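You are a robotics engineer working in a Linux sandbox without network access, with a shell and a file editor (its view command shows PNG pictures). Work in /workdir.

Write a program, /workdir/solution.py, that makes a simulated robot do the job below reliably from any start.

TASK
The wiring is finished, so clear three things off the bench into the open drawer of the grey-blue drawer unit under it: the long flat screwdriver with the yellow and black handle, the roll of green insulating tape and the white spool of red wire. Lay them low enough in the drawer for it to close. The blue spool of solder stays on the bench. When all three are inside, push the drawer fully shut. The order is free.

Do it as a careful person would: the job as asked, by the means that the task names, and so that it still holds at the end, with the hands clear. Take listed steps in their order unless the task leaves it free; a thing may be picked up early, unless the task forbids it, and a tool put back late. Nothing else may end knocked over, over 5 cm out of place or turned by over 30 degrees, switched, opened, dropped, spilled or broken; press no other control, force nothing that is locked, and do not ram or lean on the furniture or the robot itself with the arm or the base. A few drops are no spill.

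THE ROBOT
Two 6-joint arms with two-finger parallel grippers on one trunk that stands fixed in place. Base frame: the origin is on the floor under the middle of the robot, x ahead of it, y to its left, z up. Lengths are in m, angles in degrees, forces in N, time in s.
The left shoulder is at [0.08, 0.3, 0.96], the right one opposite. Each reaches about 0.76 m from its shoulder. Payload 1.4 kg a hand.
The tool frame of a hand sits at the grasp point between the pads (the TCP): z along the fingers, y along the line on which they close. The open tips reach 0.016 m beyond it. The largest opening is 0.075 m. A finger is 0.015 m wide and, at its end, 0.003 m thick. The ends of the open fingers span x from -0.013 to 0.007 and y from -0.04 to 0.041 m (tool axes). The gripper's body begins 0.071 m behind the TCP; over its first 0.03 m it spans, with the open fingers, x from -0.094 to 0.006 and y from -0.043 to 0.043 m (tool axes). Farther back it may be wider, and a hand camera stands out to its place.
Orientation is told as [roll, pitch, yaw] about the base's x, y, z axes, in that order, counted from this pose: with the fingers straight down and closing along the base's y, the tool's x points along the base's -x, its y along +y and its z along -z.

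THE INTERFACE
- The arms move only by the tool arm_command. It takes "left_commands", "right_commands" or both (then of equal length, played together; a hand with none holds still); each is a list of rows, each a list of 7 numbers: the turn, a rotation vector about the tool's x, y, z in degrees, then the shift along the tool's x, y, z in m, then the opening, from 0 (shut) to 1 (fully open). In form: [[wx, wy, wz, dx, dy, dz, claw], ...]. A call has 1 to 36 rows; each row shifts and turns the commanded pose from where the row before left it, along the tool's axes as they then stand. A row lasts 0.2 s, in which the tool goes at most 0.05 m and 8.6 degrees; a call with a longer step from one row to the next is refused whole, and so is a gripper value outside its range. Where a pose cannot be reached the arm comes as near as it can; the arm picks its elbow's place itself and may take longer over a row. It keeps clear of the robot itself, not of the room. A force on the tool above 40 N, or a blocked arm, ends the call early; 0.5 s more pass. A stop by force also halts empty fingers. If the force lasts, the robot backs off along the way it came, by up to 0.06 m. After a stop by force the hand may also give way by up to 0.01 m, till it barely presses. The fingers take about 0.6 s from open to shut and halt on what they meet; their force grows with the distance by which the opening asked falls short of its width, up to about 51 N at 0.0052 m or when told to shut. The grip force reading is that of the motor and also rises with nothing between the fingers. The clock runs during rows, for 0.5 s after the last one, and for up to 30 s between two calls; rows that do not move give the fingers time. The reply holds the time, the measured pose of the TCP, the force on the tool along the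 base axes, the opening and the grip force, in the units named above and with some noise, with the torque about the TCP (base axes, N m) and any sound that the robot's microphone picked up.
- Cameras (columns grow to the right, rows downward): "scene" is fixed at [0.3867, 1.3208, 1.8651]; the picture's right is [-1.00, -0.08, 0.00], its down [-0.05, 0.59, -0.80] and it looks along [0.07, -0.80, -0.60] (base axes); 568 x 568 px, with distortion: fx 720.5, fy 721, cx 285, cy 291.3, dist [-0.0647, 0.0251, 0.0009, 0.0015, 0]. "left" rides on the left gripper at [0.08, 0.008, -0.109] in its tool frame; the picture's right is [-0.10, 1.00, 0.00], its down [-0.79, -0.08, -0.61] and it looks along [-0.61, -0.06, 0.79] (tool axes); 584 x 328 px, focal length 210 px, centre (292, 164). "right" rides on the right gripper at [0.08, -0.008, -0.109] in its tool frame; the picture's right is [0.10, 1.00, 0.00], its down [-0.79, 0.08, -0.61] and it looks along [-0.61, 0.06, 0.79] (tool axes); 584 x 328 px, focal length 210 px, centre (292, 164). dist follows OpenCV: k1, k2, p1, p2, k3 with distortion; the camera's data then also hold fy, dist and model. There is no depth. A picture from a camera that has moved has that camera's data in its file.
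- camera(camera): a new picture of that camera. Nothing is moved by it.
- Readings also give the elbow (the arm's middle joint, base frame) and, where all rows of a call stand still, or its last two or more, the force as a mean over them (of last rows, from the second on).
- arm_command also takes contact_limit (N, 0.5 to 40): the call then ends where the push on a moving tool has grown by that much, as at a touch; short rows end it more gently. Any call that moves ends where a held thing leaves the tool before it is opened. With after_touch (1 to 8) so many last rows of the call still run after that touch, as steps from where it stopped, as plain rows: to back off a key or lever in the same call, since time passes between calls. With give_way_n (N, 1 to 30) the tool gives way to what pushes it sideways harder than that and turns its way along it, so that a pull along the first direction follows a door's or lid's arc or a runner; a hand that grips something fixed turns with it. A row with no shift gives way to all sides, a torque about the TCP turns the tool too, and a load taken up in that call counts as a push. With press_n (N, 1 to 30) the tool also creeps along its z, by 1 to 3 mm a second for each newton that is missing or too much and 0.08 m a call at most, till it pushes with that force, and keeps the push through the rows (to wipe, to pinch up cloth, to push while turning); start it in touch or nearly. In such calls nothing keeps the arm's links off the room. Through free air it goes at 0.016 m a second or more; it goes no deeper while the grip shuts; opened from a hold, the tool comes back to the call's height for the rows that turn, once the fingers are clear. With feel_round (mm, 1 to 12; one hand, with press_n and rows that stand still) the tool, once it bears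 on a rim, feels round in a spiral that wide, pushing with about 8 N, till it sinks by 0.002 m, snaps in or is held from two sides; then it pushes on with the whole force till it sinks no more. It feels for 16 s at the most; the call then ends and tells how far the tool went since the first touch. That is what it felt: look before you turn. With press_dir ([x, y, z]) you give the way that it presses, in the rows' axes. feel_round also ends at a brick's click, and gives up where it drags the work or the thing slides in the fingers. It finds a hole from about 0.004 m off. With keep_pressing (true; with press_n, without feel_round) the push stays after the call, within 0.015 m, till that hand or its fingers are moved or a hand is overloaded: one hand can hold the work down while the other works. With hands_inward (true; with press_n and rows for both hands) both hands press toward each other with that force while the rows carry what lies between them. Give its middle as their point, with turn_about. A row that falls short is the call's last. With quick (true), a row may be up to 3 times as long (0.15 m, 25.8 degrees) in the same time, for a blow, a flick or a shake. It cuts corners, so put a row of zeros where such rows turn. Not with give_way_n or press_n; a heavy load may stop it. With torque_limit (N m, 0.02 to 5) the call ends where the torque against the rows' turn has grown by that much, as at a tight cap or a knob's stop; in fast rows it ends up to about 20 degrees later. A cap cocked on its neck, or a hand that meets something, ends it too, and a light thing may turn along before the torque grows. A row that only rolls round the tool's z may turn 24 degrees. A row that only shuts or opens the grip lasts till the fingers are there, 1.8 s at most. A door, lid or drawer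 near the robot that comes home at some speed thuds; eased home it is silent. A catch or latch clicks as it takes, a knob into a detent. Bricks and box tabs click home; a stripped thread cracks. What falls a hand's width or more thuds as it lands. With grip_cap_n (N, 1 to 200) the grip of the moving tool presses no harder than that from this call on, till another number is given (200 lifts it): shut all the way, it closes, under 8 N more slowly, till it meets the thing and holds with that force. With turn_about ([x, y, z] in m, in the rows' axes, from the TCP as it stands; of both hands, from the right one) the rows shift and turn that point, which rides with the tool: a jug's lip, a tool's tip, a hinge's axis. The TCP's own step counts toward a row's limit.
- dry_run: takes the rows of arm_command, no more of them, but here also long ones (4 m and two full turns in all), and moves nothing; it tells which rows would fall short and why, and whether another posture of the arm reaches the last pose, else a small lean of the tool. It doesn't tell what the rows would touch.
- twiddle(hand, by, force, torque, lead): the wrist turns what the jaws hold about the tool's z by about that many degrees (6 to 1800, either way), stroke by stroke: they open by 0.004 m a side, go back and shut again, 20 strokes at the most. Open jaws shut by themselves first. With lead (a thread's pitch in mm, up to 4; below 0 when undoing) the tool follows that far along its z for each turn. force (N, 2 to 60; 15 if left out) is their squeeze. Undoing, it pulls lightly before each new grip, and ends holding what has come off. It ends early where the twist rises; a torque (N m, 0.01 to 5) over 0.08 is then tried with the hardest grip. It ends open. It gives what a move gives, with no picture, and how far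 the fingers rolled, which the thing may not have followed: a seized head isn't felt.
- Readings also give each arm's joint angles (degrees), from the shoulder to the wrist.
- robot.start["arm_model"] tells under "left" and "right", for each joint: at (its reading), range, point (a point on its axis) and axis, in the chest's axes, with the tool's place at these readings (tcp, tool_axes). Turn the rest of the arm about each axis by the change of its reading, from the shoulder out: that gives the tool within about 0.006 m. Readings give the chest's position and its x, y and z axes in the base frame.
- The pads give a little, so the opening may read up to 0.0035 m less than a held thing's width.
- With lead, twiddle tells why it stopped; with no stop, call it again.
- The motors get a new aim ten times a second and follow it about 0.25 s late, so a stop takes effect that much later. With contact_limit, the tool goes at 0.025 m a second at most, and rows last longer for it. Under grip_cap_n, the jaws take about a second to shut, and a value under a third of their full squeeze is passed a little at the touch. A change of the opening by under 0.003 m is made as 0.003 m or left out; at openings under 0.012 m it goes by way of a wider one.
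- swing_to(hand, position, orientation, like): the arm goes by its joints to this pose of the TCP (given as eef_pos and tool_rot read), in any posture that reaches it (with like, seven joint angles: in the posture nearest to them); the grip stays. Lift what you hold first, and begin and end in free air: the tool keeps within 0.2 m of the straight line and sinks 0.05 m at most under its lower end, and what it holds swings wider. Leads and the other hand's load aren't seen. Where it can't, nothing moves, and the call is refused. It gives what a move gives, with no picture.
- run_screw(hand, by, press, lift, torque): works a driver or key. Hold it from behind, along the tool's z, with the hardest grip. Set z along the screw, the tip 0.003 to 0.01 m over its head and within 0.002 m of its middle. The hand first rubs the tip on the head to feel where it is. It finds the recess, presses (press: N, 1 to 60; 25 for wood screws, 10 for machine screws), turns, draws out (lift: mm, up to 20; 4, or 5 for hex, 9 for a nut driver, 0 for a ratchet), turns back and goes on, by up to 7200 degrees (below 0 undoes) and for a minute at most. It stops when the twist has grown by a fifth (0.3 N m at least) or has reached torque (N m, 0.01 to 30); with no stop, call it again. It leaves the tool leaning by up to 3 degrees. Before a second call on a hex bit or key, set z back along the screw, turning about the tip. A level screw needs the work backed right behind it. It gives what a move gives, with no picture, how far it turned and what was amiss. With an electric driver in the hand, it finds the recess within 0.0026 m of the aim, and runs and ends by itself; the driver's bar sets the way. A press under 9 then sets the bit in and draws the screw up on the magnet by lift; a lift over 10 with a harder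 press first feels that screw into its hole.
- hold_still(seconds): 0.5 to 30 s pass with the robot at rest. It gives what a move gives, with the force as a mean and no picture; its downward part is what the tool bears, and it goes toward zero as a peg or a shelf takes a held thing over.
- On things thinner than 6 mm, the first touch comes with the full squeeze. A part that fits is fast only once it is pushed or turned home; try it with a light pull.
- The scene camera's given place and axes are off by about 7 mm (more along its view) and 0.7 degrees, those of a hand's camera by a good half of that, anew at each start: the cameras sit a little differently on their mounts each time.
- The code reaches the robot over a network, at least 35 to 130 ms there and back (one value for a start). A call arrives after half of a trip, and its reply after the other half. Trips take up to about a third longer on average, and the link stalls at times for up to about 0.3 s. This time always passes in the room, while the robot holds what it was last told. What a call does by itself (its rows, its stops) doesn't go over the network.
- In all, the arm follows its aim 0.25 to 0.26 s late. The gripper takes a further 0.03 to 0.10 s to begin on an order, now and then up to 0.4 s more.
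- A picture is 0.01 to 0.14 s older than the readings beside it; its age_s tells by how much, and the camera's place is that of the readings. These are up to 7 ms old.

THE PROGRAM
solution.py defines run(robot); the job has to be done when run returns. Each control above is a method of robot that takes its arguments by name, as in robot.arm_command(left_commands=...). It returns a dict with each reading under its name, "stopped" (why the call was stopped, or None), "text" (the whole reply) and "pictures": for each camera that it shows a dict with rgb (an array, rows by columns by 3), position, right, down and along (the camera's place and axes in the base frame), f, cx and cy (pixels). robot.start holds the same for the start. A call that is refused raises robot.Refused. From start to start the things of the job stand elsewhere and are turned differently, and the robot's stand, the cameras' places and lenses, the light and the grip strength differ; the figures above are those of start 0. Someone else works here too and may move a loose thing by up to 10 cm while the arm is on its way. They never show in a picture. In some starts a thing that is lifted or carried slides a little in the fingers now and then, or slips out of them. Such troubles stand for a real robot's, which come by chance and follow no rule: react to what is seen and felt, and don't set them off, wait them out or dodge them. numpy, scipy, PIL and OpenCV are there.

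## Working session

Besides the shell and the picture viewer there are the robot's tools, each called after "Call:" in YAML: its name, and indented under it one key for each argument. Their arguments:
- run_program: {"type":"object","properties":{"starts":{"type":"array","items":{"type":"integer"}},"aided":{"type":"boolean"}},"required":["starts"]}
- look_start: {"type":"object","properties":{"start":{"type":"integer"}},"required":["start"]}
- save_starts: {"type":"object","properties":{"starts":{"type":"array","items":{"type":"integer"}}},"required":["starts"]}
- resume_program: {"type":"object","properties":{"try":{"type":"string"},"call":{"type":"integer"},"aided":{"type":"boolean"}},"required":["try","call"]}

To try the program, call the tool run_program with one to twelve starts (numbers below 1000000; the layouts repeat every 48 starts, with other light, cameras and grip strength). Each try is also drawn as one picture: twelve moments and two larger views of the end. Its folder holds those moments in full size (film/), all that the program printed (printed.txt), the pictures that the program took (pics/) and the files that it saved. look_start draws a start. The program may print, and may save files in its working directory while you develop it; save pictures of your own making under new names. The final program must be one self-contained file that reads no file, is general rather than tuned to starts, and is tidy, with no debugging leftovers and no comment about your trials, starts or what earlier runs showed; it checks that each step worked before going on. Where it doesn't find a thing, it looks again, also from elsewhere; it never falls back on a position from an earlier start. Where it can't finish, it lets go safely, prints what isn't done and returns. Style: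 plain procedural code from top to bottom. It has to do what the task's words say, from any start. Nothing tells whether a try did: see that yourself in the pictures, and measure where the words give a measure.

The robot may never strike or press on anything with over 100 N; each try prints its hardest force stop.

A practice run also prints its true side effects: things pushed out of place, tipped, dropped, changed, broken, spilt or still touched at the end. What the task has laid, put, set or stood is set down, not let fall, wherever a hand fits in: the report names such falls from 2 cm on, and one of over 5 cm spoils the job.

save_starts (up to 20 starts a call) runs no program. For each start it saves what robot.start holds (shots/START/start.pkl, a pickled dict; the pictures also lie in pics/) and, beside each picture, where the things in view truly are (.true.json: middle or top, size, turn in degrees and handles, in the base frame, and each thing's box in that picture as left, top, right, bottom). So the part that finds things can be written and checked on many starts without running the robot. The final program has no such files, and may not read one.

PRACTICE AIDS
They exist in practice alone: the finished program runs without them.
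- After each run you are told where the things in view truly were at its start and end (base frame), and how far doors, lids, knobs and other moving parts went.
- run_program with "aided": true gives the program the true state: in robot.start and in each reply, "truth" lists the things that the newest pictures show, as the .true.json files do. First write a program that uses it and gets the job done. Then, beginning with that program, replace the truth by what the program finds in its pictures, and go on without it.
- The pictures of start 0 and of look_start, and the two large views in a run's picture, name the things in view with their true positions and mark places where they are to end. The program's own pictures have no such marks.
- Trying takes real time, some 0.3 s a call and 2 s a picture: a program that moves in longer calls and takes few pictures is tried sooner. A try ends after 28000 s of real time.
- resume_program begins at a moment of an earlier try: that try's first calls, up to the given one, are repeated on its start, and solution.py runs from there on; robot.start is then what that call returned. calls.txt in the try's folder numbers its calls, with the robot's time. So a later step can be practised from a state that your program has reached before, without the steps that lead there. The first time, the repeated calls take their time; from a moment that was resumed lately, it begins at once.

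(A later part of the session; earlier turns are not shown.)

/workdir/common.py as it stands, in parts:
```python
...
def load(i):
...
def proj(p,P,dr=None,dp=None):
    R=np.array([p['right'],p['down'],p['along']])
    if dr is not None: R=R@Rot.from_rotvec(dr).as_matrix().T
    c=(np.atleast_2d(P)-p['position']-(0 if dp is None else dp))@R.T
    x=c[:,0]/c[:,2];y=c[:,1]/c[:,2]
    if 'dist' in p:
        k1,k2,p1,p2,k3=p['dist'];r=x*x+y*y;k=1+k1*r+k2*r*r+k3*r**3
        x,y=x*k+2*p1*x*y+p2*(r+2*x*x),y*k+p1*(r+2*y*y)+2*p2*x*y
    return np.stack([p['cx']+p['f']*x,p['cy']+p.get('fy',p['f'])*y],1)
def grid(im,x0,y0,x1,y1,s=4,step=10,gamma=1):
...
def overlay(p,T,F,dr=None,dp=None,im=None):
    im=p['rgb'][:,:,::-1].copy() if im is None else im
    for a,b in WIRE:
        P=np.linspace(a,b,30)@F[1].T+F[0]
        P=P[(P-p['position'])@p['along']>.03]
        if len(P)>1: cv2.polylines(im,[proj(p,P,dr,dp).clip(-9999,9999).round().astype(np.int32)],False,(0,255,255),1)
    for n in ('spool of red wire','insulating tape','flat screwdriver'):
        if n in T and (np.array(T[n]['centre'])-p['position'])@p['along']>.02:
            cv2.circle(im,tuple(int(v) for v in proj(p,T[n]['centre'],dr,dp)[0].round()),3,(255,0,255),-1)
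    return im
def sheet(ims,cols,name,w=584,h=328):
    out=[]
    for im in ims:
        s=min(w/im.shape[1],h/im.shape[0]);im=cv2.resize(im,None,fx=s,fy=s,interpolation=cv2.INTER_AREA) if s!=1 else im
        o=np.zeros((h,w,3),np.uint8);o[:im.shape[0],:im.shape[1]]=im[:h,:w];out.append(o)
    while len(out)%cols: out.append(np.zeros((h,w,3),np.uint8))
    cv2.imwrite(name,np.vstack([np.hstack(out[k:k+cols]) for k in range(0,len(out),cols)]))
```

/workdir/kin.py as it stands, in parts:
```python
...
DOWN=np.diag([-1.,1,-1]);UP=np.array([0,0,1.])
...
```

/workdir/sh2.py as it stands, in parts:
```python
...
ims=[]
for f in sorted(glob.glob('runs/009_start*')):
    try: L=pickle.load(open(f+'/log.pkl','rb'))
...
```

View /workdir/pics/a.jpg

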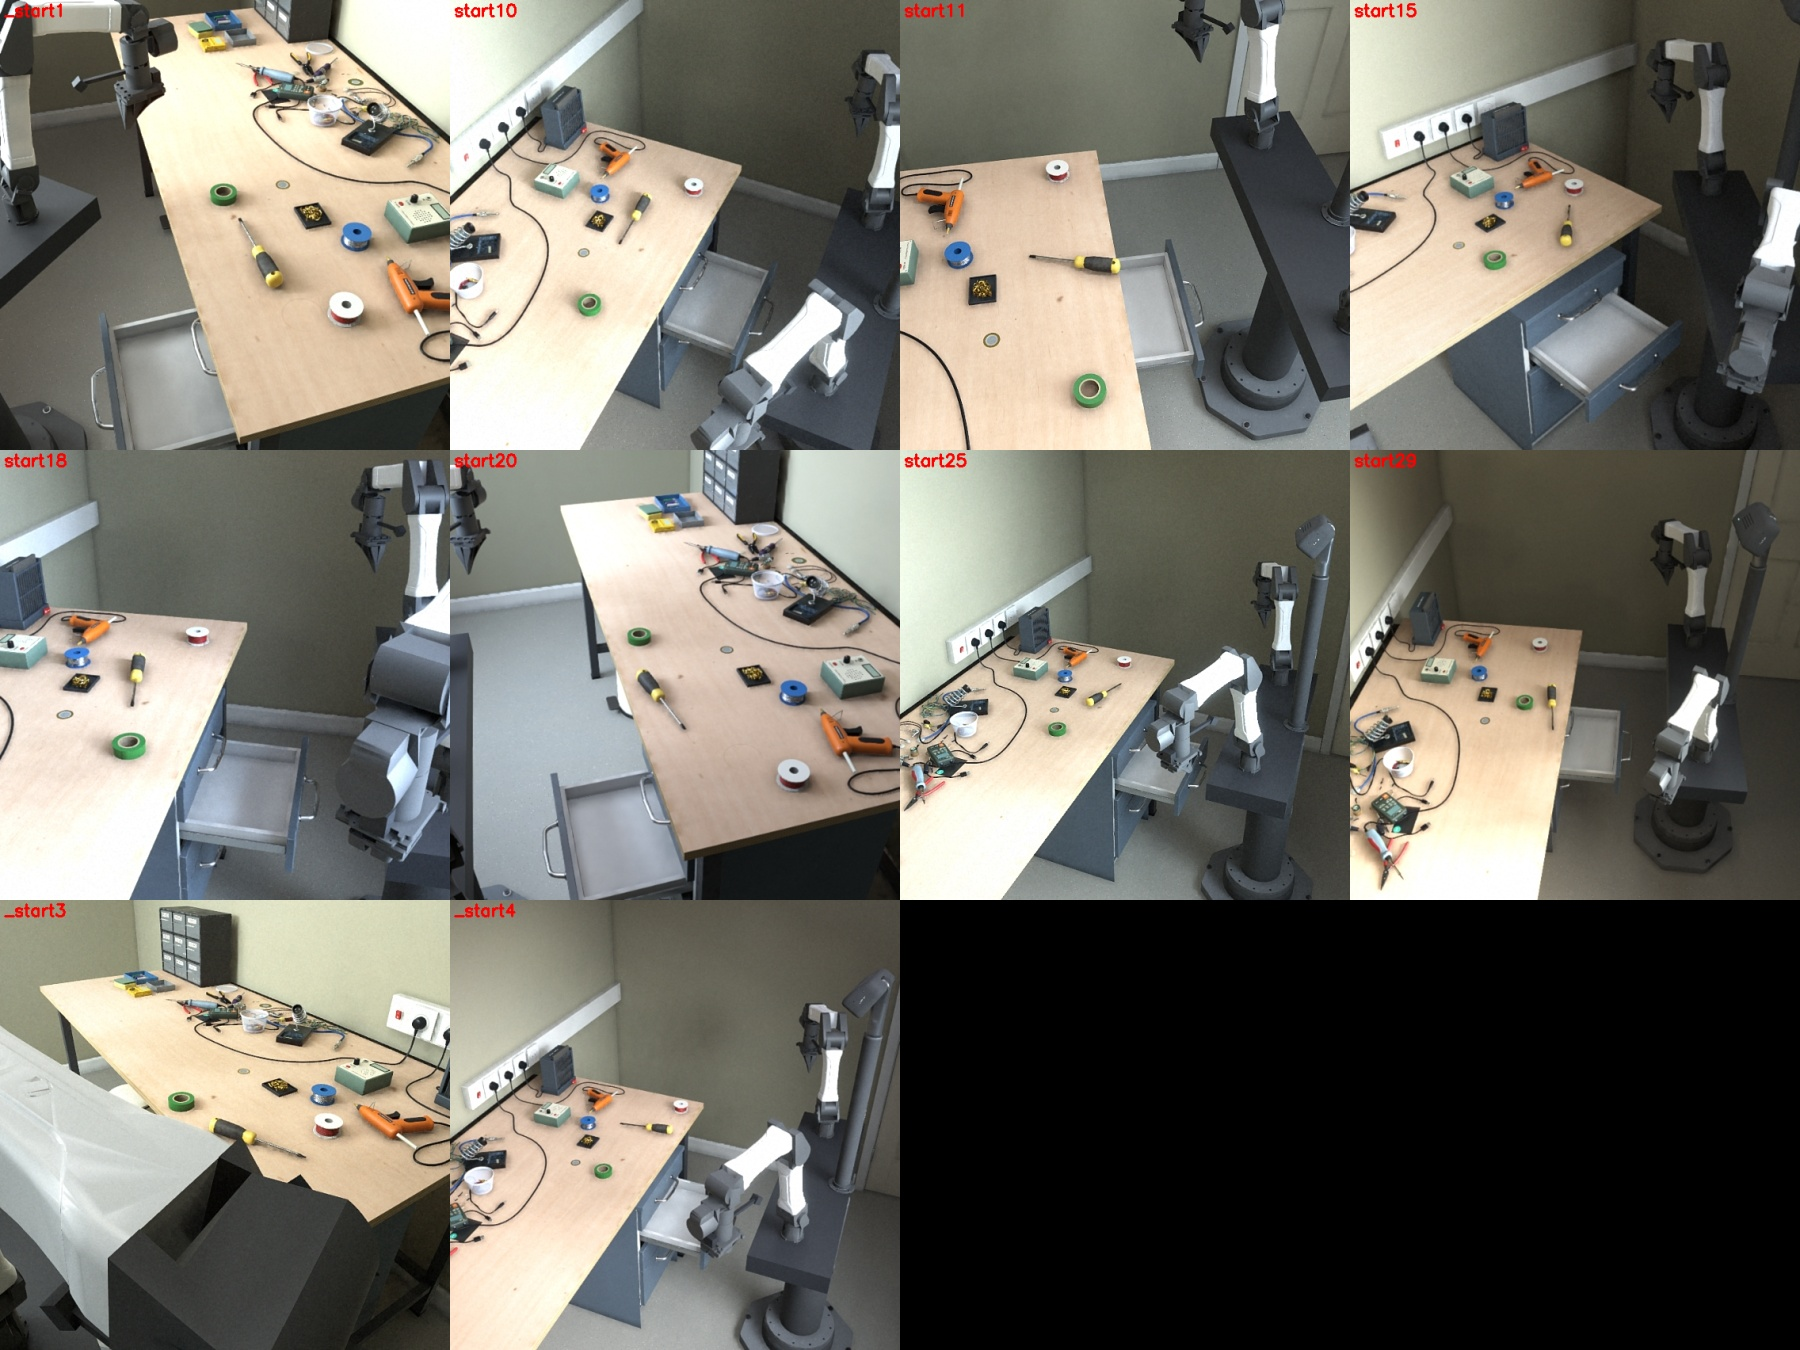

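```bash
cd /workdir; cat > sh3.py <<'E'
from common import *
import itertools
ims=[]
def box(im,p,lo,hi,col=(0,255,255)):
    C=np.array(list(itertools.product(*zip(lo,hi))))
    for a,b in itertools.combinations(range(8),2):
        if (C[a]!=C[b]).sum()==1:
            cv2.polylines(im,[proj(p,np.linspace(C[a],C[b],10)).round().astype(np.int32)],False,col,1)
for s in (11,25,29,4,1,15):
    L=pickle.load(open(f'runs/009_start{s}/log.pkl','rb'))
    for t,c,r in L:
        if c=='scene':
            p=r['pictures'][c];im=(255*(p['rgb'][:,:,::-1]/255.)**.6).astype(np.uint8).copy()
            box(im,p,(-.08,-.41,.84),(.14,.41,.89));ims.append(im)
sheet(ims,3,'pics/a.jpg',568,568)
E
python sh3.py
```

```text
(no output)
```

View /workdir/pics/a.jpg

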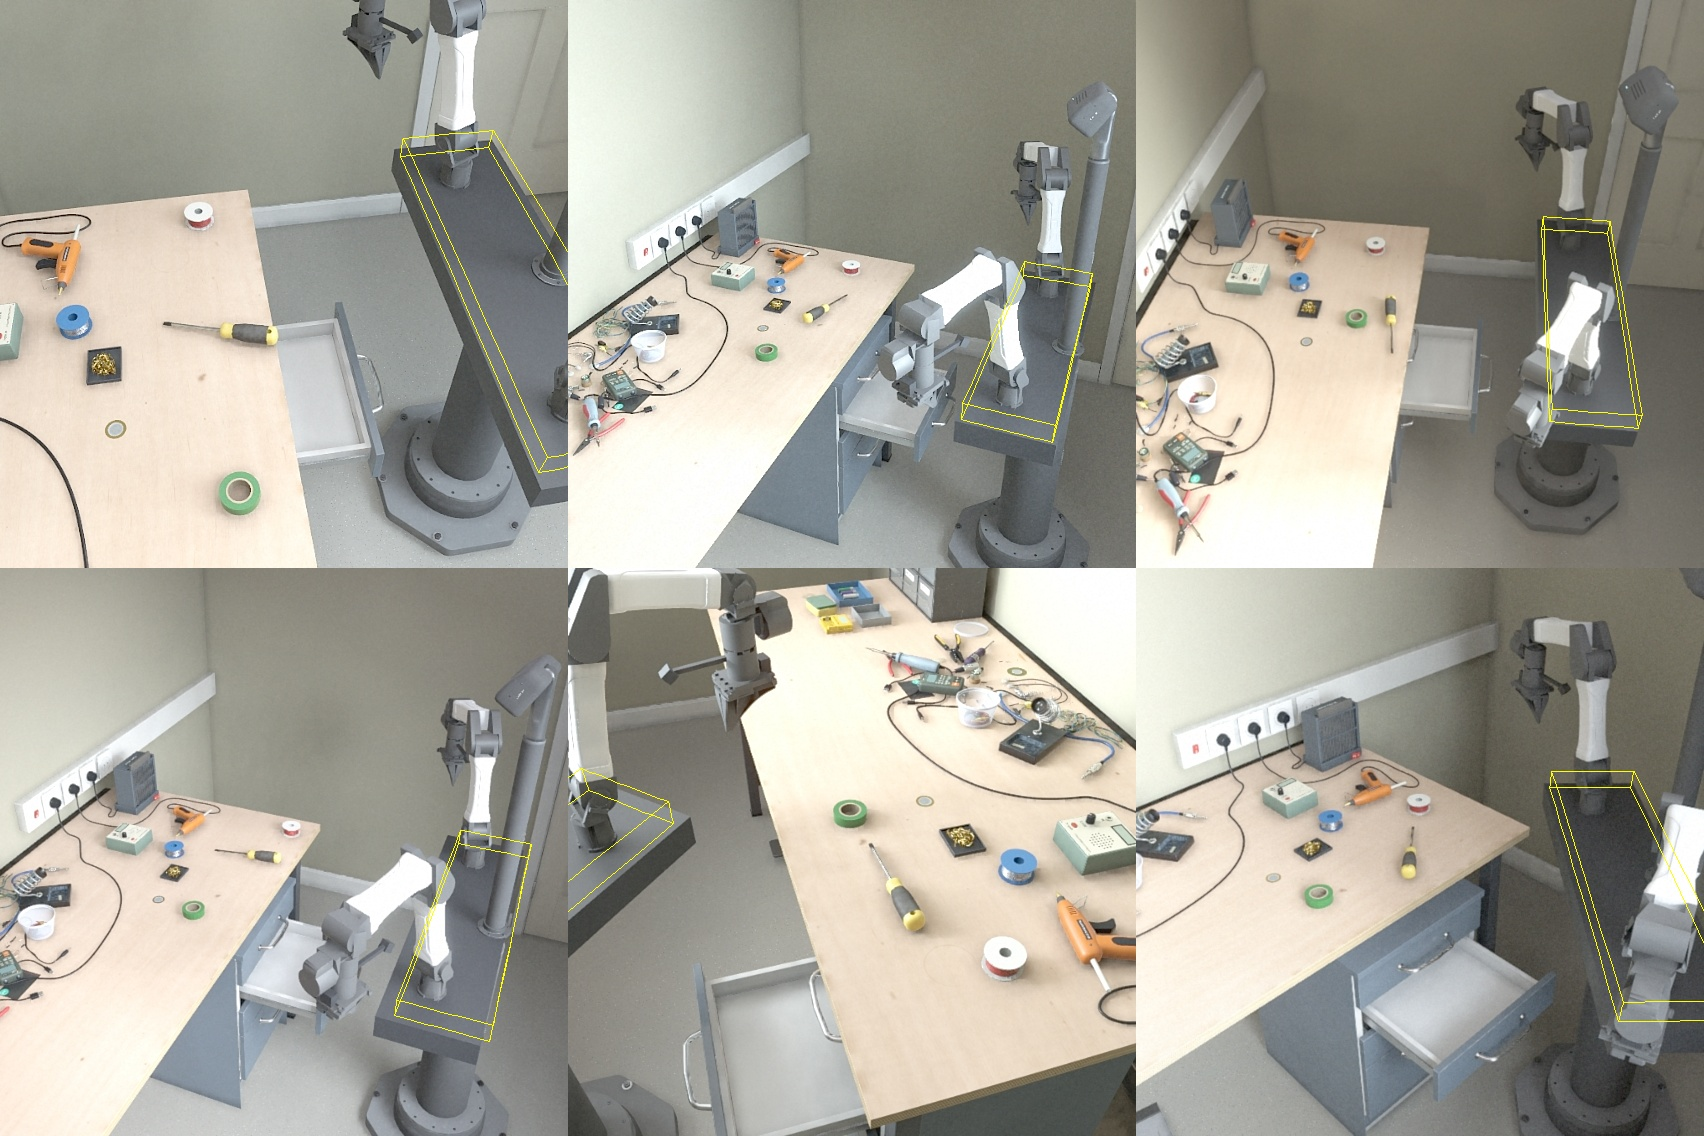

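```bash
cd /workdir; cat > t1.py <<'E'
from common import *
P={}
for s in (11,25,29,4,1,15):
    for t,c,r in pickle.load(open(f'runs/009_start{s}/log.pkl','rb')):
        if c=='scene': P[s]=r['pictures'][c]
for obs in ({25:(387,422),4:(374,452),1:(123,250),11:(535,489)},{11:(394,152),15:(407,219),29:(400,228)},{25:(387,443),4:(376,468),1:(127,274),11:(536,507)},{25:(483,443),4:(477,475),29:(502,430)}):
    r=least_squares(lambda x:np.concatenate([proj(P[s],x)[0]-u for s,u in obs.items()]),[.1,0,.85]);print(r.x.round(3),r.fun.round())
E
python t1.py
cat > sh4.py <<'E'
from common import *
import glob
ims=[]
for f in sorted(glob.glob('runs/009_start*')):
    try: L=pickle.load(open(f+'/log.pkl','rb'))
    except Exception as e: continue
    for t,c,r in L:
        if t.startswith('flat') and t[-1] in '5r' and t!='flat far':
            im=r['pictures'][c]['rgb'][:200,150:450,::-1].copy();im=cv2.resize(im,None,fx=1.5,fy=1.5,interpolation=cv2.INTER_CUBIC);cv2.putText(im,f[-7:],(5,20),0,.7,(0,0,255),2);ims.append(im)
sheet(ims,4,'pics/a.jpg',450,300)
E
python sh4.py
```

```text
[0.161 0.438 0.844] [-5.  1.  9. -0.  1. -1. -2.  0.]
[ 0.153 -0.423  0.836] [-1.  2.  1. -1.  1. -1.]
[0.151 0.443 0.787] [-4.  0.  8.  3. -1. -5. -6. -0.]
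[-0.069  0.438  0.858] [-5. -1.  6. -0. -2.  2.]
```

View /workdir/pics/a.jpg

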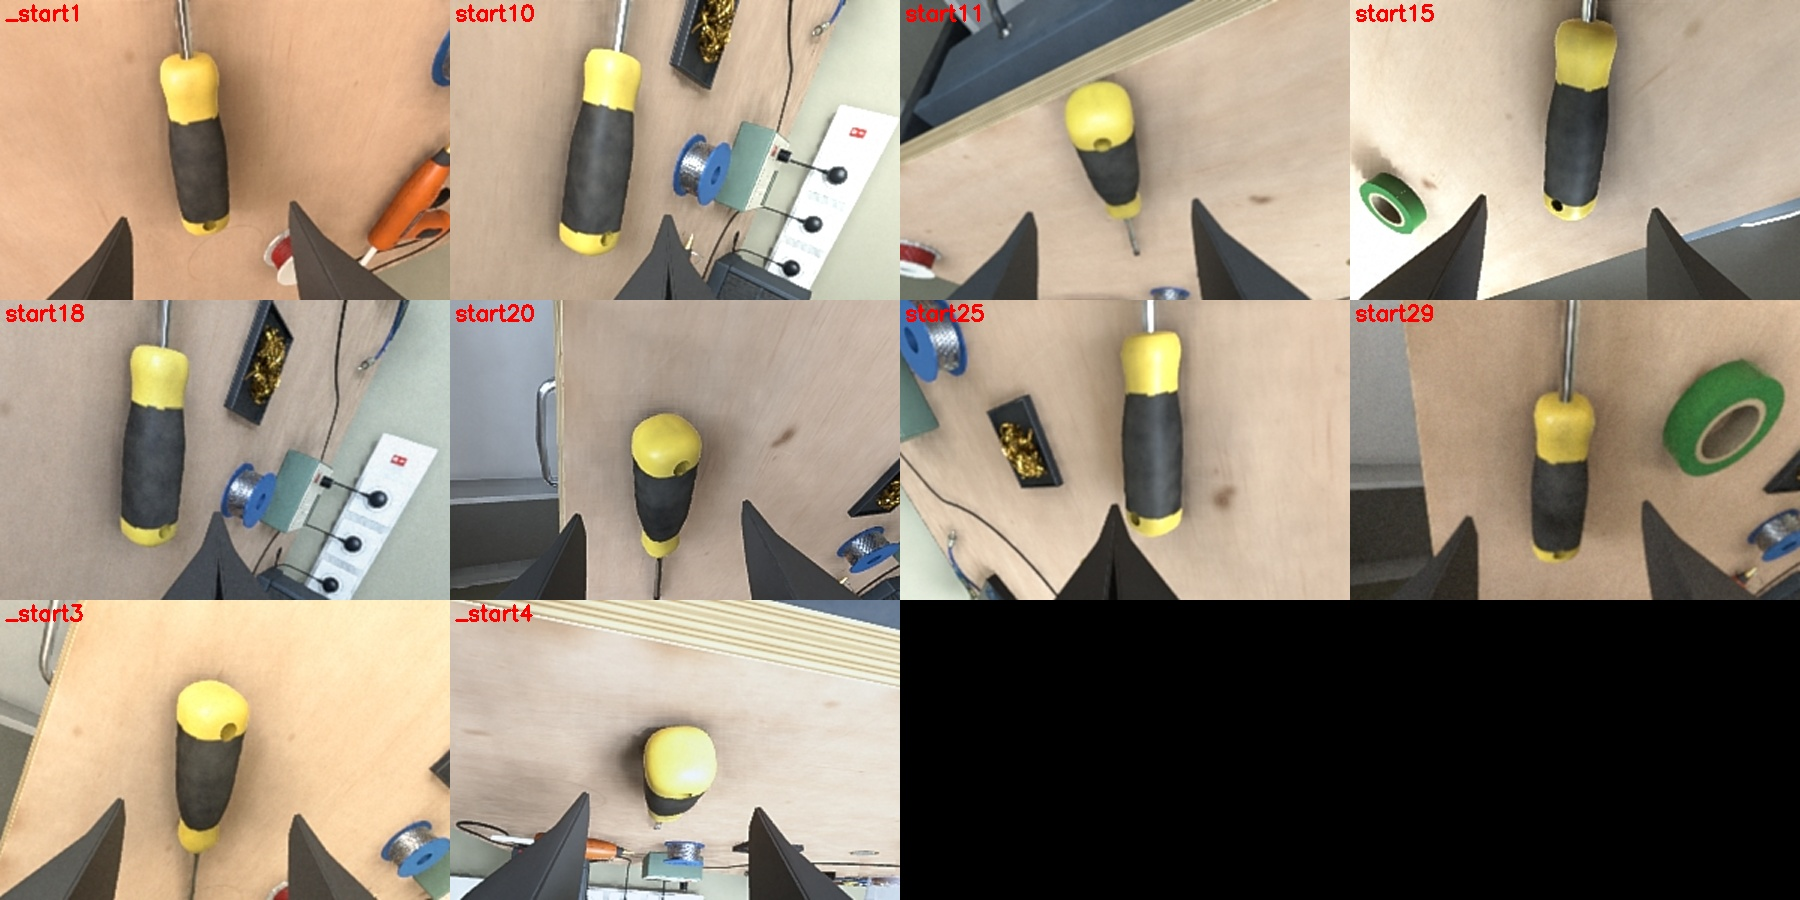

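```bash
cd /workdir; cat > vis.py <<'E'
import itertools
import cv2
from scipy.optimize import least_squares

BENCH_Z, FLOOR_Z, TRAVEL = 0.85, 0.503, 0.25
COLOURS = dict(ground=(95, 95, 92), wood=(225, 190, 158), blue=(68, 82, 100), pale=(155, 155, 158),
               green=(60, 140, 65), card=(205, 180, 145), red=(165, 45, 45), white=(210, 210, 210),
               yellow=(232, 202, 75), black=(58, 58, 60), steel=(125, 120, 120))
DRAWER = [((.070, -.1655, .495), (.476, .1655, .503), 'pale'),
          ((.057, -.178, .495), (.476, -.1655, .546), 'pale'),
          ((.057, .1655, .495), (.476, .178, .546), 'pale'),
          ((.057, -.178, .495), (.070, .178, .546), 'pale'),
          ((.0405, -.206, .469), (.057, .206, .572), 'blue')]
FIXED = [((.290, -.211, .05), (.75, .211, .695), 'blue'),
         ((.245, -.331, .829), (.90, 1.20, .850), 'wood')]


def turn(yaw):
    return Rot.from_euler('z', yaw, degrees=True).as_matrix()


def box_points(low, high):
    corners = np.array(list(itertools.product(*zip(low, high))))
    return np.vstack([np.linspace(a, b, 40) for a, b in itertools.combinations(corners, 2) if (a != b).sum() == 1])


def rings(*profile):
    a = np.linspace(0, 2 * np.pi, 48, endpoint=False)
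    return np.vstack([np.c_[r * np.cos(a), r * np.sin(a), z + 0 * a] for z, r in profile])


def lying(points):
    return points[:, [2, 0, 1]] + [0, 0, .0155]


SHAPES = {
    'tape': [(rings((0, .031), (.019, .031)), 'green'), (rings((.019, .019)), 'card')],
    'spool': [(rings((0, .0305), (.002, .0305)), 'white'), (rings((.002, .024), (.026, .024)), 'red'),
              (rings((.026, .0305), (.028, .0305)), 'white'), (rings((.028, .008)), 'steel')],
    'screwdriver': [(lying(rings((-.047, .007), (-.043, .013), (-.032, .016))), 'yellow'),
                    (lying(rings((-.032, .016), (-.005, .0165), (.028, .0127))), 'black'),
                    (lying(rings((.028, .0127), (.050, .0137), (.057, .009))), 'yellow'),
                    (lying(rings((.057, .0035), (.167, .0035))), 'steel')]}
FURNITURE = [(box_points(low, high), colour) for low, high, colour in DRAWER + FIXED]


def tones(rgb):
    """Lightness (played down), red against green and green against blue, all on a log scale."""
    return np.log(np.asarray(rgb, np.float32) + 25) @ np.float32([[.1, 1, 0], [.1, -1, 1], [.1, 0, -1]])


def prepare(picture, pivot=None):
    rgb, f = picture['rgb'], np.array([picture['f'], picture.get('fy', picture['f'])])
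    centre = np.array([picture['cx'], picture['cy']])
    if 'dist' in picture:
        rgb = cv2.undistort(rgb, np.array([[f[0], 0, centre[0]], [0, f[1], centre[1]], [0, 0, 1]]), np.array(picture['dist']))
    position = np.array(picture['position'])
    return dict(rgb=rgb, tones=cv2.GaussianBlur(tones(rgb), (0, 0), .7), f=f, centre=centre, position=position,
                axes=np.array([picture['right'], picture['down'], picture['along']]),
                pivot=position if pivot is None else pivot, hidden=np.zeros(rgb.shape[:2], np.uint8))


def project(view, points):
    local = (points - view['position']) @ view['axes'].T
    return view['centre'] + view['f'] * local[..., :2] / np.maximum(local[..., 2:], 1e-3), local[..., 2]


def on_plane(view, pixels, z):
    ray = np.c_[(np.atleast_2d(pixels) - view['centre']) / view['f'], np.ones(len(np.atleast_2d(pixels)))] @ view['axes']
    return view['position'] + ray * (z - view['position'][2]) / np.minimum(ray[:, 2:], -1e-3)


def sample(image, pixels):
    pixels = np.float32(pixels)
    return cv2.remap(image, pixels[..., 0], pixels[..., 1], cv2.INTER_LINEAR, borderMode=cv2.BORDER_REPLICATE)


def placed(view, points, state):
    """Model points as the camera's data make them appear. state: x, y, z, yaw and the camera's own tip about x and y."""
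    tip = Rot.from_rotvec([state[4], state[5], 0], degrees=True).as_matrix()
    return (points @ turn(state[3]).T + state[:3] - view['pivot']) @ tip + view['pivot']


def outline(view, parts, state, ground):
    """Visible points on the outlines of convex parts, each with its outward normal and the change of tone across it."""
    height, width = view['hidden'].shape
    labels, pieces = np.zeros((height, width), np.uint8), []
    for label, (points, _) in enumerate(parts, 1):
        pixels, depth = project(view, placed(view, points, state))
        points, pixels, depth = points[depth > .04], pixels[depth > .04], depth[depth > .04]
        if len(points) < 3:
            continue
        hull = cv2.convexHull(np.float32(pixels), returnPoints=False)[:, 0]
        cv2.fillConvexPoly(labels, np.int32(pixels[hull] * 8), label, shift=3)
        following = np.roll(hull, -1)
        side = pixels[following] - pixels[hull]
        length = np.linalg.norm(side, axis=1) + 1e-9
        spot = np.interp(np.arange(0, length.sum(), np.clip(length.sum() / 60, 2, 8)), np.r_[0, length.cumsum()], np.arange(len(hull) + 1))
        k, share = spot.astype(int), spot[:, None] % 1
        near, far = (1 - share) / depth[hull[k], None], share / depth[following[k], None]
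        pieces.append(np.c_[(points[hull[k]] * near + points[following[k]] * far) / (near + far),
                            pixels[hull[k]] + share * side[k], side[k, ::-1] * [1, -1] / length[k, None], label + 0 * k])
    rows = np.vstack(pieces + [np.zeros((0, 8))])
    rows = rows[((rows[:, 3:5] > 3) & (rows[:, 3:5] < [width - 4, height - 4])).all(1)]
    inner, outer = (tuple(np.int32(rows[:, 3:5] + way * rows[:, 5:7] + .5).T[::-1]) for way in (-1, 2))
    palette = tones([COLOURS[ground]] + [COLOURS[colour] for _, colour in parts])
    change = palette[labels[inner]] - palette[labels[outer]]
    keep = (labels[inner] == rows[:, 7]) & (labels[outer] < rows[:, 7]) & change.any(1) & (view['hidden'][outer] == 0)
    return rows[keep, :3], rows[keep, 5:7], change[keep]


def edges(view, pixels, normals, change, reach):
    """How far along each normal the expected change of tone lies, and how clear it is (0 to 1)."""
    steps = np.arange(-reach - 1, reach + 1.1, .5)
    line = pixels[:, None] + steps[:, None] * normals[:, None]
    profile = np.einsum('nkc,nc->nk', sample(view['tones'], line), change / (change ** 2).sum(1, keepdims=True))
    fall = np.maximum(profile[:, :-4] - profile[:, 4:], 0) * (sample(view['hidden'], line[:, 2:-2]) == 0)
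    steps = steps[2:-2]
    best = (fall * np.exp(-.5 * (steps / reach) ** 2)).argmax(1)
    weight = fall ** 4 * (abs(steps - steps[best, None]) <= 1) + 1e-12 * (steps == 0)
    return (weight * steps).sum(1) / weight.sum(1), np.minimum(fall[np.arange(len(best)), best] / .35, 1)


def fit(view, parts, guess, spread, ground, reaches=(8, 5, 3, 2)):
    """Moves a model until its outlines lie on the picture's edges. Gives its state and the share of outline found."""
    state, guess, found = np.array(guess, float), np.array(guess, float), 0
    for reach in reaches:
        points, normals, change = outline(view, parts, state, ground)
        if len(points) < 12:
            return state, 0, 0
        pixels = project(view, placed(view, points, state))[0]
        shift, clear = edges(view, pixels, normals, change, reach)
        for _ in range(4):
            now = project(view, placed(view, points, state))[0]
            miss = ((now - pixels) * normals).sum(1) - shift
            slope = np.stack([((project(view, placed(view, points, state + step))[0] - now) * normals).sum(1) * 100
                              for step in np.diag(spread) / 100], 1)
            weight = clear ** 2 / (1 + (miss / (.3 * reach)) ** 2) * min(1, 60 / len(points))
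            state -= spread * np.linalg.solve(slope.T @ (slope * weight[:, None]) + np.eye(6),
                                              slope.T @ (miss * weight) + (state - guess) / spread)
        found = np.mean(clear * (abs(miss) < 1.2))
    return state, found, len(points)
E
cat > dv.py <<'E'
from common import *
import glob,time
exec(open('kin.py').read());exec(open('vis.py').read())
def logs(pat='runs/009_start*'):
    for f in sorted(glob.glob(pat)):
        try: L=pickle.load(open(f+'/log.pkl','rb'))
        except Exception as e: continue
        s=int(f.split('start')[-1]);_,T0,_,F=load(s%48)
        for t,c,r in L:
            T=dict(T0);T.update({x['name']:x for x in r.get('truth',[])})
            yield s,t,c,r,T,F
def pose(r,h):
    return np.array(r[h+'_eef_pos']),Rot.from_euler('xyz',r[h+'_tool_rot'],degrees=True).as_matrix()@DOWN
def draw(v,parts,st,ground,im=None,k=1,col=(0,255,255)):
    if im is None: im=cv2.resize(v['rgb'][:,:,::-1],None,fx=k,fy=k,interpolation=cv2.INTER_CUBIC)
    P,n,ch=outline(v,parts,st,ground)
    for u in project(v,placed(v,P,st))[0]: cv2.circle(im,tuple(int(x) for x in ((u+.5)*k-.5).round()),1,col,-1)
    return im
E
cat > t2.py <<'E'
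from dv import *
# mean finger picture, open and shut
acc={}
for s,t,c,r,T,F in logs():
    if c=='scene': continue
    w=r['reading'][c+'_width']>.05
    g=r['pictures'][c]['rgb'].astype(float)
    acc.setdefault((c,w),[]).append(g if True else 0)
ims=[]
for k,v in sorted(acc.items()):
    m=np.percentile(v,60,axis=0).astype(np.uint8);ims.append(grid(m,100,110,490,328,2,10,.6));print(k,len(v))
sheet(ims,2,'pics/a.jpg',780,436)
s,t,c,r,T,F=next(logs())
p,R=pose(r['reading'],c);v=prepare(r['pictures'][c]);print((v['position']-p)@R, v['axes']@R)
for P in ([.007,.0375,.016],[.007,-.0375,.016],[-.013,.0375,.016],[0,.0375,.016],[0,0,.016],[.007,.0375,-.055],[.007,.0675,-.055],[-.09,.0375,-.055],[-.09,.0675,-.055],[.006,.043,-.071]): print(P,project(v,p+R@P)[0].round())
E
python t2.py
```

```text
('left', False) 32
('left', True) 20
('right', False) 30
('right', True) 18
[ 0.08072284  0.00803809 -0.10912027] [[-9.81785541e-02  9.95128346e-01  8.75852633e-04]
 [-7.86543706e-01 -7.70737919e-02 -6.12624558e-01]
 [-6.09675193e-01 -6.07716766e-02  7.90268874e-01]]
[0.007, 0.0375, 0.016] [346. 133.]
[0.007, -0.0375, 0.016] [238. 142.]
[-0.013, 0.0375, 0.016] [345. 157.]
[0, 0.0375, 0.016] [346. 142.]
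[0, 0, 0.016] [292. 146.]
[0.007, 0.0375, -0.055] [382. 219.]
[0.007, 0.0675, -0.055] [458. 215.]
[-0.09, 0.0375, -0.055] [359. 307.]
[-0.09, 0.0675, -0.055] [403. 306.]
[0.006, 0.043, -0.071] [412. 257.]
```

View /workdir/pics/a.jpg

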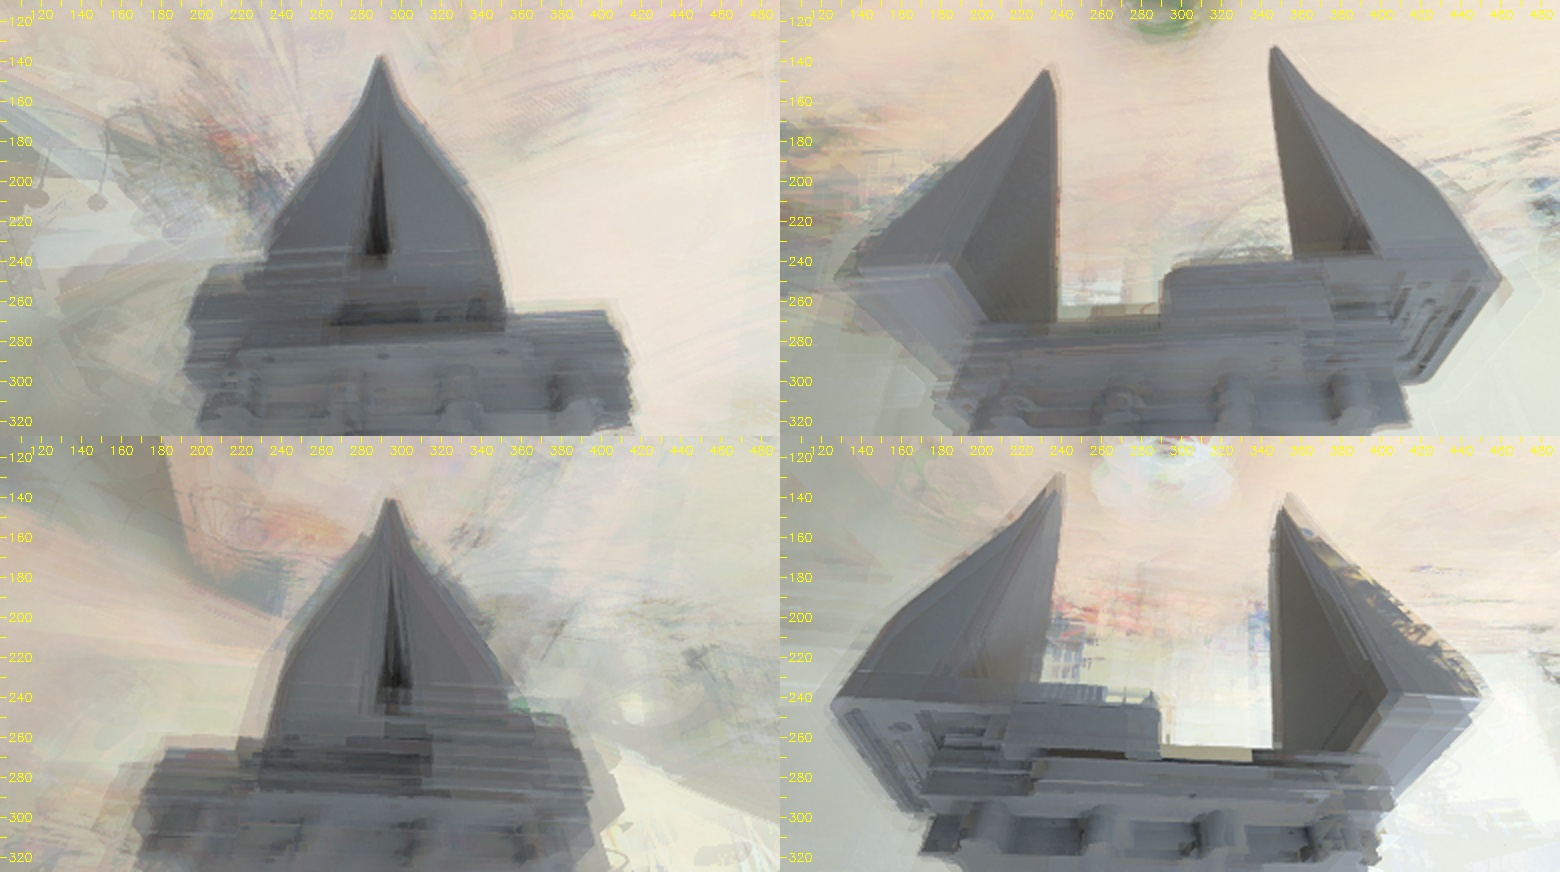

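```bash
cd /workdir; cat >> vis.py <<'E'


def finger(width, side, *sections):
    return np.array([[x, side * (width / 2 + y), z] for z, back, thick in sections for x in (back, .007) for y in (0, thick)])


TIP = [(.016, -.008, .0025), (-.012, -.034, .0105)]


def hand_view(picture, p, R, width, mount):
    view = prepare(picture, p)
    view['position'] = view['position'] - R @ mount
    for points in [finger(width, side, *TIP, (-.045, -.07, .027), (-.066, -.09, .028)) for side in (1, -1)] + [box_points((-.094, -.045, -.085), (.007, .045, -.064))]:
        cv2.fillConvexPoly(view['hidden'], cv2.convexHull(np.int32(project(view, points @ R.T + p)[0])), 1)
    view['hidden'] = cv2.dilate(view['hidden'], np.ones((7, 7)))
    return view


def finger_offset(picture, p, R, width):
    tips = [(finger(width, side, *TIP) @ R.T, 'black') for side in (1, -1)]
    state, found, _ = fit(prepare(picture), tips, [*p, 0, 0, 0], np.array([.003, .003, .003, 0.001, 0.001, 0.001]), 'wood', (12, 8, 5, 3, 2))
    return R.T @ (state[:3] - p), found
E
cat > t3.py <<'E'
from dv import *
ims=[];last=None
for s,t,c,r,T,F in logs():
    if c=='scene' or r['reading'][c+'_width']<.05: continue
    p,R=pose(r['reading'],c);w=r['reading'][c+'_width']
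    m,f=finger_offset(r['pictures'][c],p,R,w)
    print(s,t,c,(m*1000).round(1),round(f,2))
    if t.endswith('9'):
        v=prepare(r['pictures'][c]);im=draw(v,[(finger(w,sd,*TIP)@R.T,'black') for sd in (1,-1)],np.r_[p+R@m,0,0,0],'wood',k=3)
        ims.append(im[115*3:215*3,200*3:390*3])
sheet(ims[:9],3,'pics/a.jpg',570,300)
E
python t3.py
```

```text
Traceback (most recent call last):
  File "/workdir/t3.py", line 6, in <module>
    m,f=finger_offset(r['pictures'][c],p,R,w)
        ~~~~~~~~~~~~~^^^^^^^^^^^^^^^^^^^^^^^^
  File "<string>", line 163, in finger_offset
  File "<string>", line 128, in fit
  File "<string>", line 100, in outline
IndexError: index 6 is out of bounds for axis 0 with size 6
```

View /workdir/pics/a.jpg

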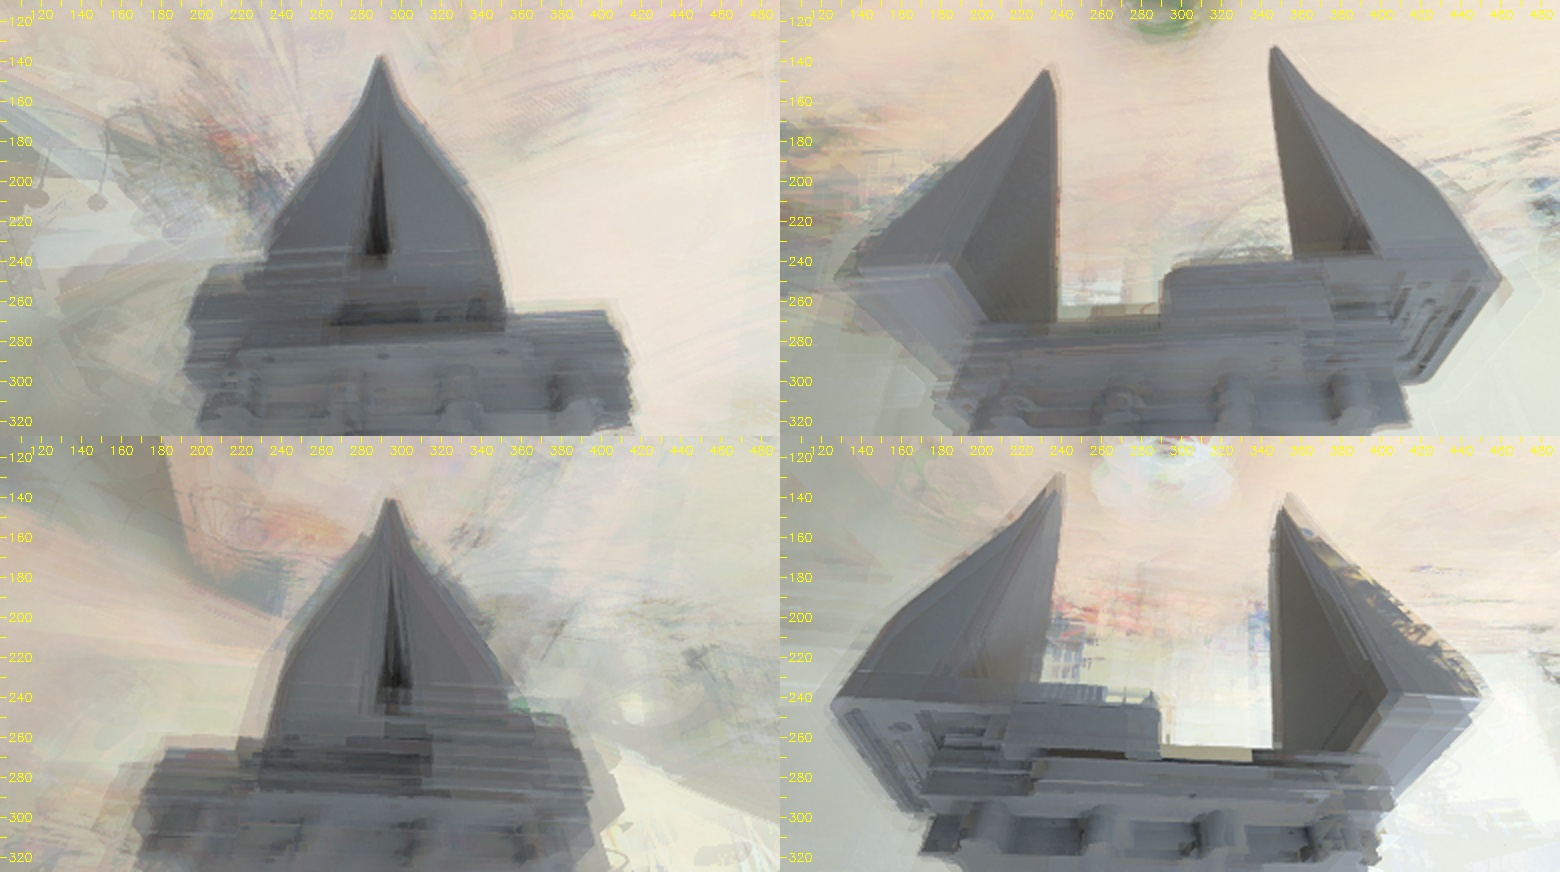

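```bash
cd /workdir; sed -i 's/np.arange(0, length.sum(), np.clip/np.arange(.5, length.sum() - .5, np.clip/' vis.py; python t3.py | awk '{printf "%s | ", $0; if (NR%2==0) print ""}'
```

```text
1 insul9 left [-1.2 -2.2 -6.5] 0.44 | 1 insul5 left [-0.8 -2.5 -6.6] 0.46 | 
1 flat 9 left [-0.6 -2.8 -6.6] 0.42 | 1 flat 5 left [-0.6 -3.1 -6.5] 0.41 | 
10 spool9 right [-2.8  2.1 -8.1] 0.45 | 10 spool5 right [-3.   1.8 -8.2] 0.4 | 
10 insul9 left [ 3.2 -2.4 -6.8] 0.41 | 10 insul5 left [ 3.2 -2.2 -7. ] 0.37 | 
11 spool9 right [ 3.6 -0.5 -5.2] 0.43 | 11 spool5 right [ 3.4 -0.4 -4.7] 0.42 | 
11 insul9 left [-1.6 -0.7 -3.1] 0.47 | 11 insul5 left [-1.7 -0.2 -3.6] 0.48 | 
11 flat 9 left [-1.6 -0.1 -3. ] 0.47 | 11 flat 5 left [-1.3 -0.5 -3.8] 0.51 | 
15 spool9 right [ 3.3  3.  -6.3] 0.42 | 15 spool5 right [ 3.   3.  -5.3] 0.42 | 
15 flat 9 right [ 1.8  1.8 -2.1] 0.29 | 15 flat 5 right [ 2.6  2.  -2.7] 0.34 | 
18 spool9 right [-3.7  1.7 -4.3] 0.42 | 18 spool5 right [-3.4  1.8 -5.4] 0.43 | 
18 insul9 left [-2.1 -1.6 -4.5] 0.44 | 18 insul5 left [-2.3 -0.9 -4.6] 0.44 | 
20 insul9 left [-0.3 -0.8 -4.9] 0.46 | 20 insul5 left [ 0.1 -1.1 -4.9] 0.45 | 
20 flat 9 left [ 0.4 -1.4 -4. ] 0.35 | 20 flat 5 left [ 0.2 -1.6 -4.1] 0.39 | 
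29 spool9 right [-5.6 -4.7 -2.1] 0.29 | 29 spool5 right [-5.6 -4.9 -2.8] 0.33 | 
29 flat 9 left [  2.6  -3.3 -10.3] 0.38 | 29 flat 5 left [  2.6  -2.9 -11. ] 0.39 | 
3 insul9 left [ 6.5 -1.6 -8.1] 0.35 | 3 insul5 left [ 5.9 -2.1 -9.2] 0.43 | 
3 flat 9 right [  2.1  -2.8 -11. ] 0.43 | 3 flat 5 right [  2.3  -2.8 -11.1] 0.43 | 
4 spool9 right [ 3.6  3.8 -5.2] 0.45 | 4 spool5 right [ 3.9  3.6 -5.4] 0.45 | 
4 flat 9 right [ 3.2  4.7 -2.4] 0.24 | 4 flat 5 right [ 3.   4.  -3.6] 0.31 | 
```

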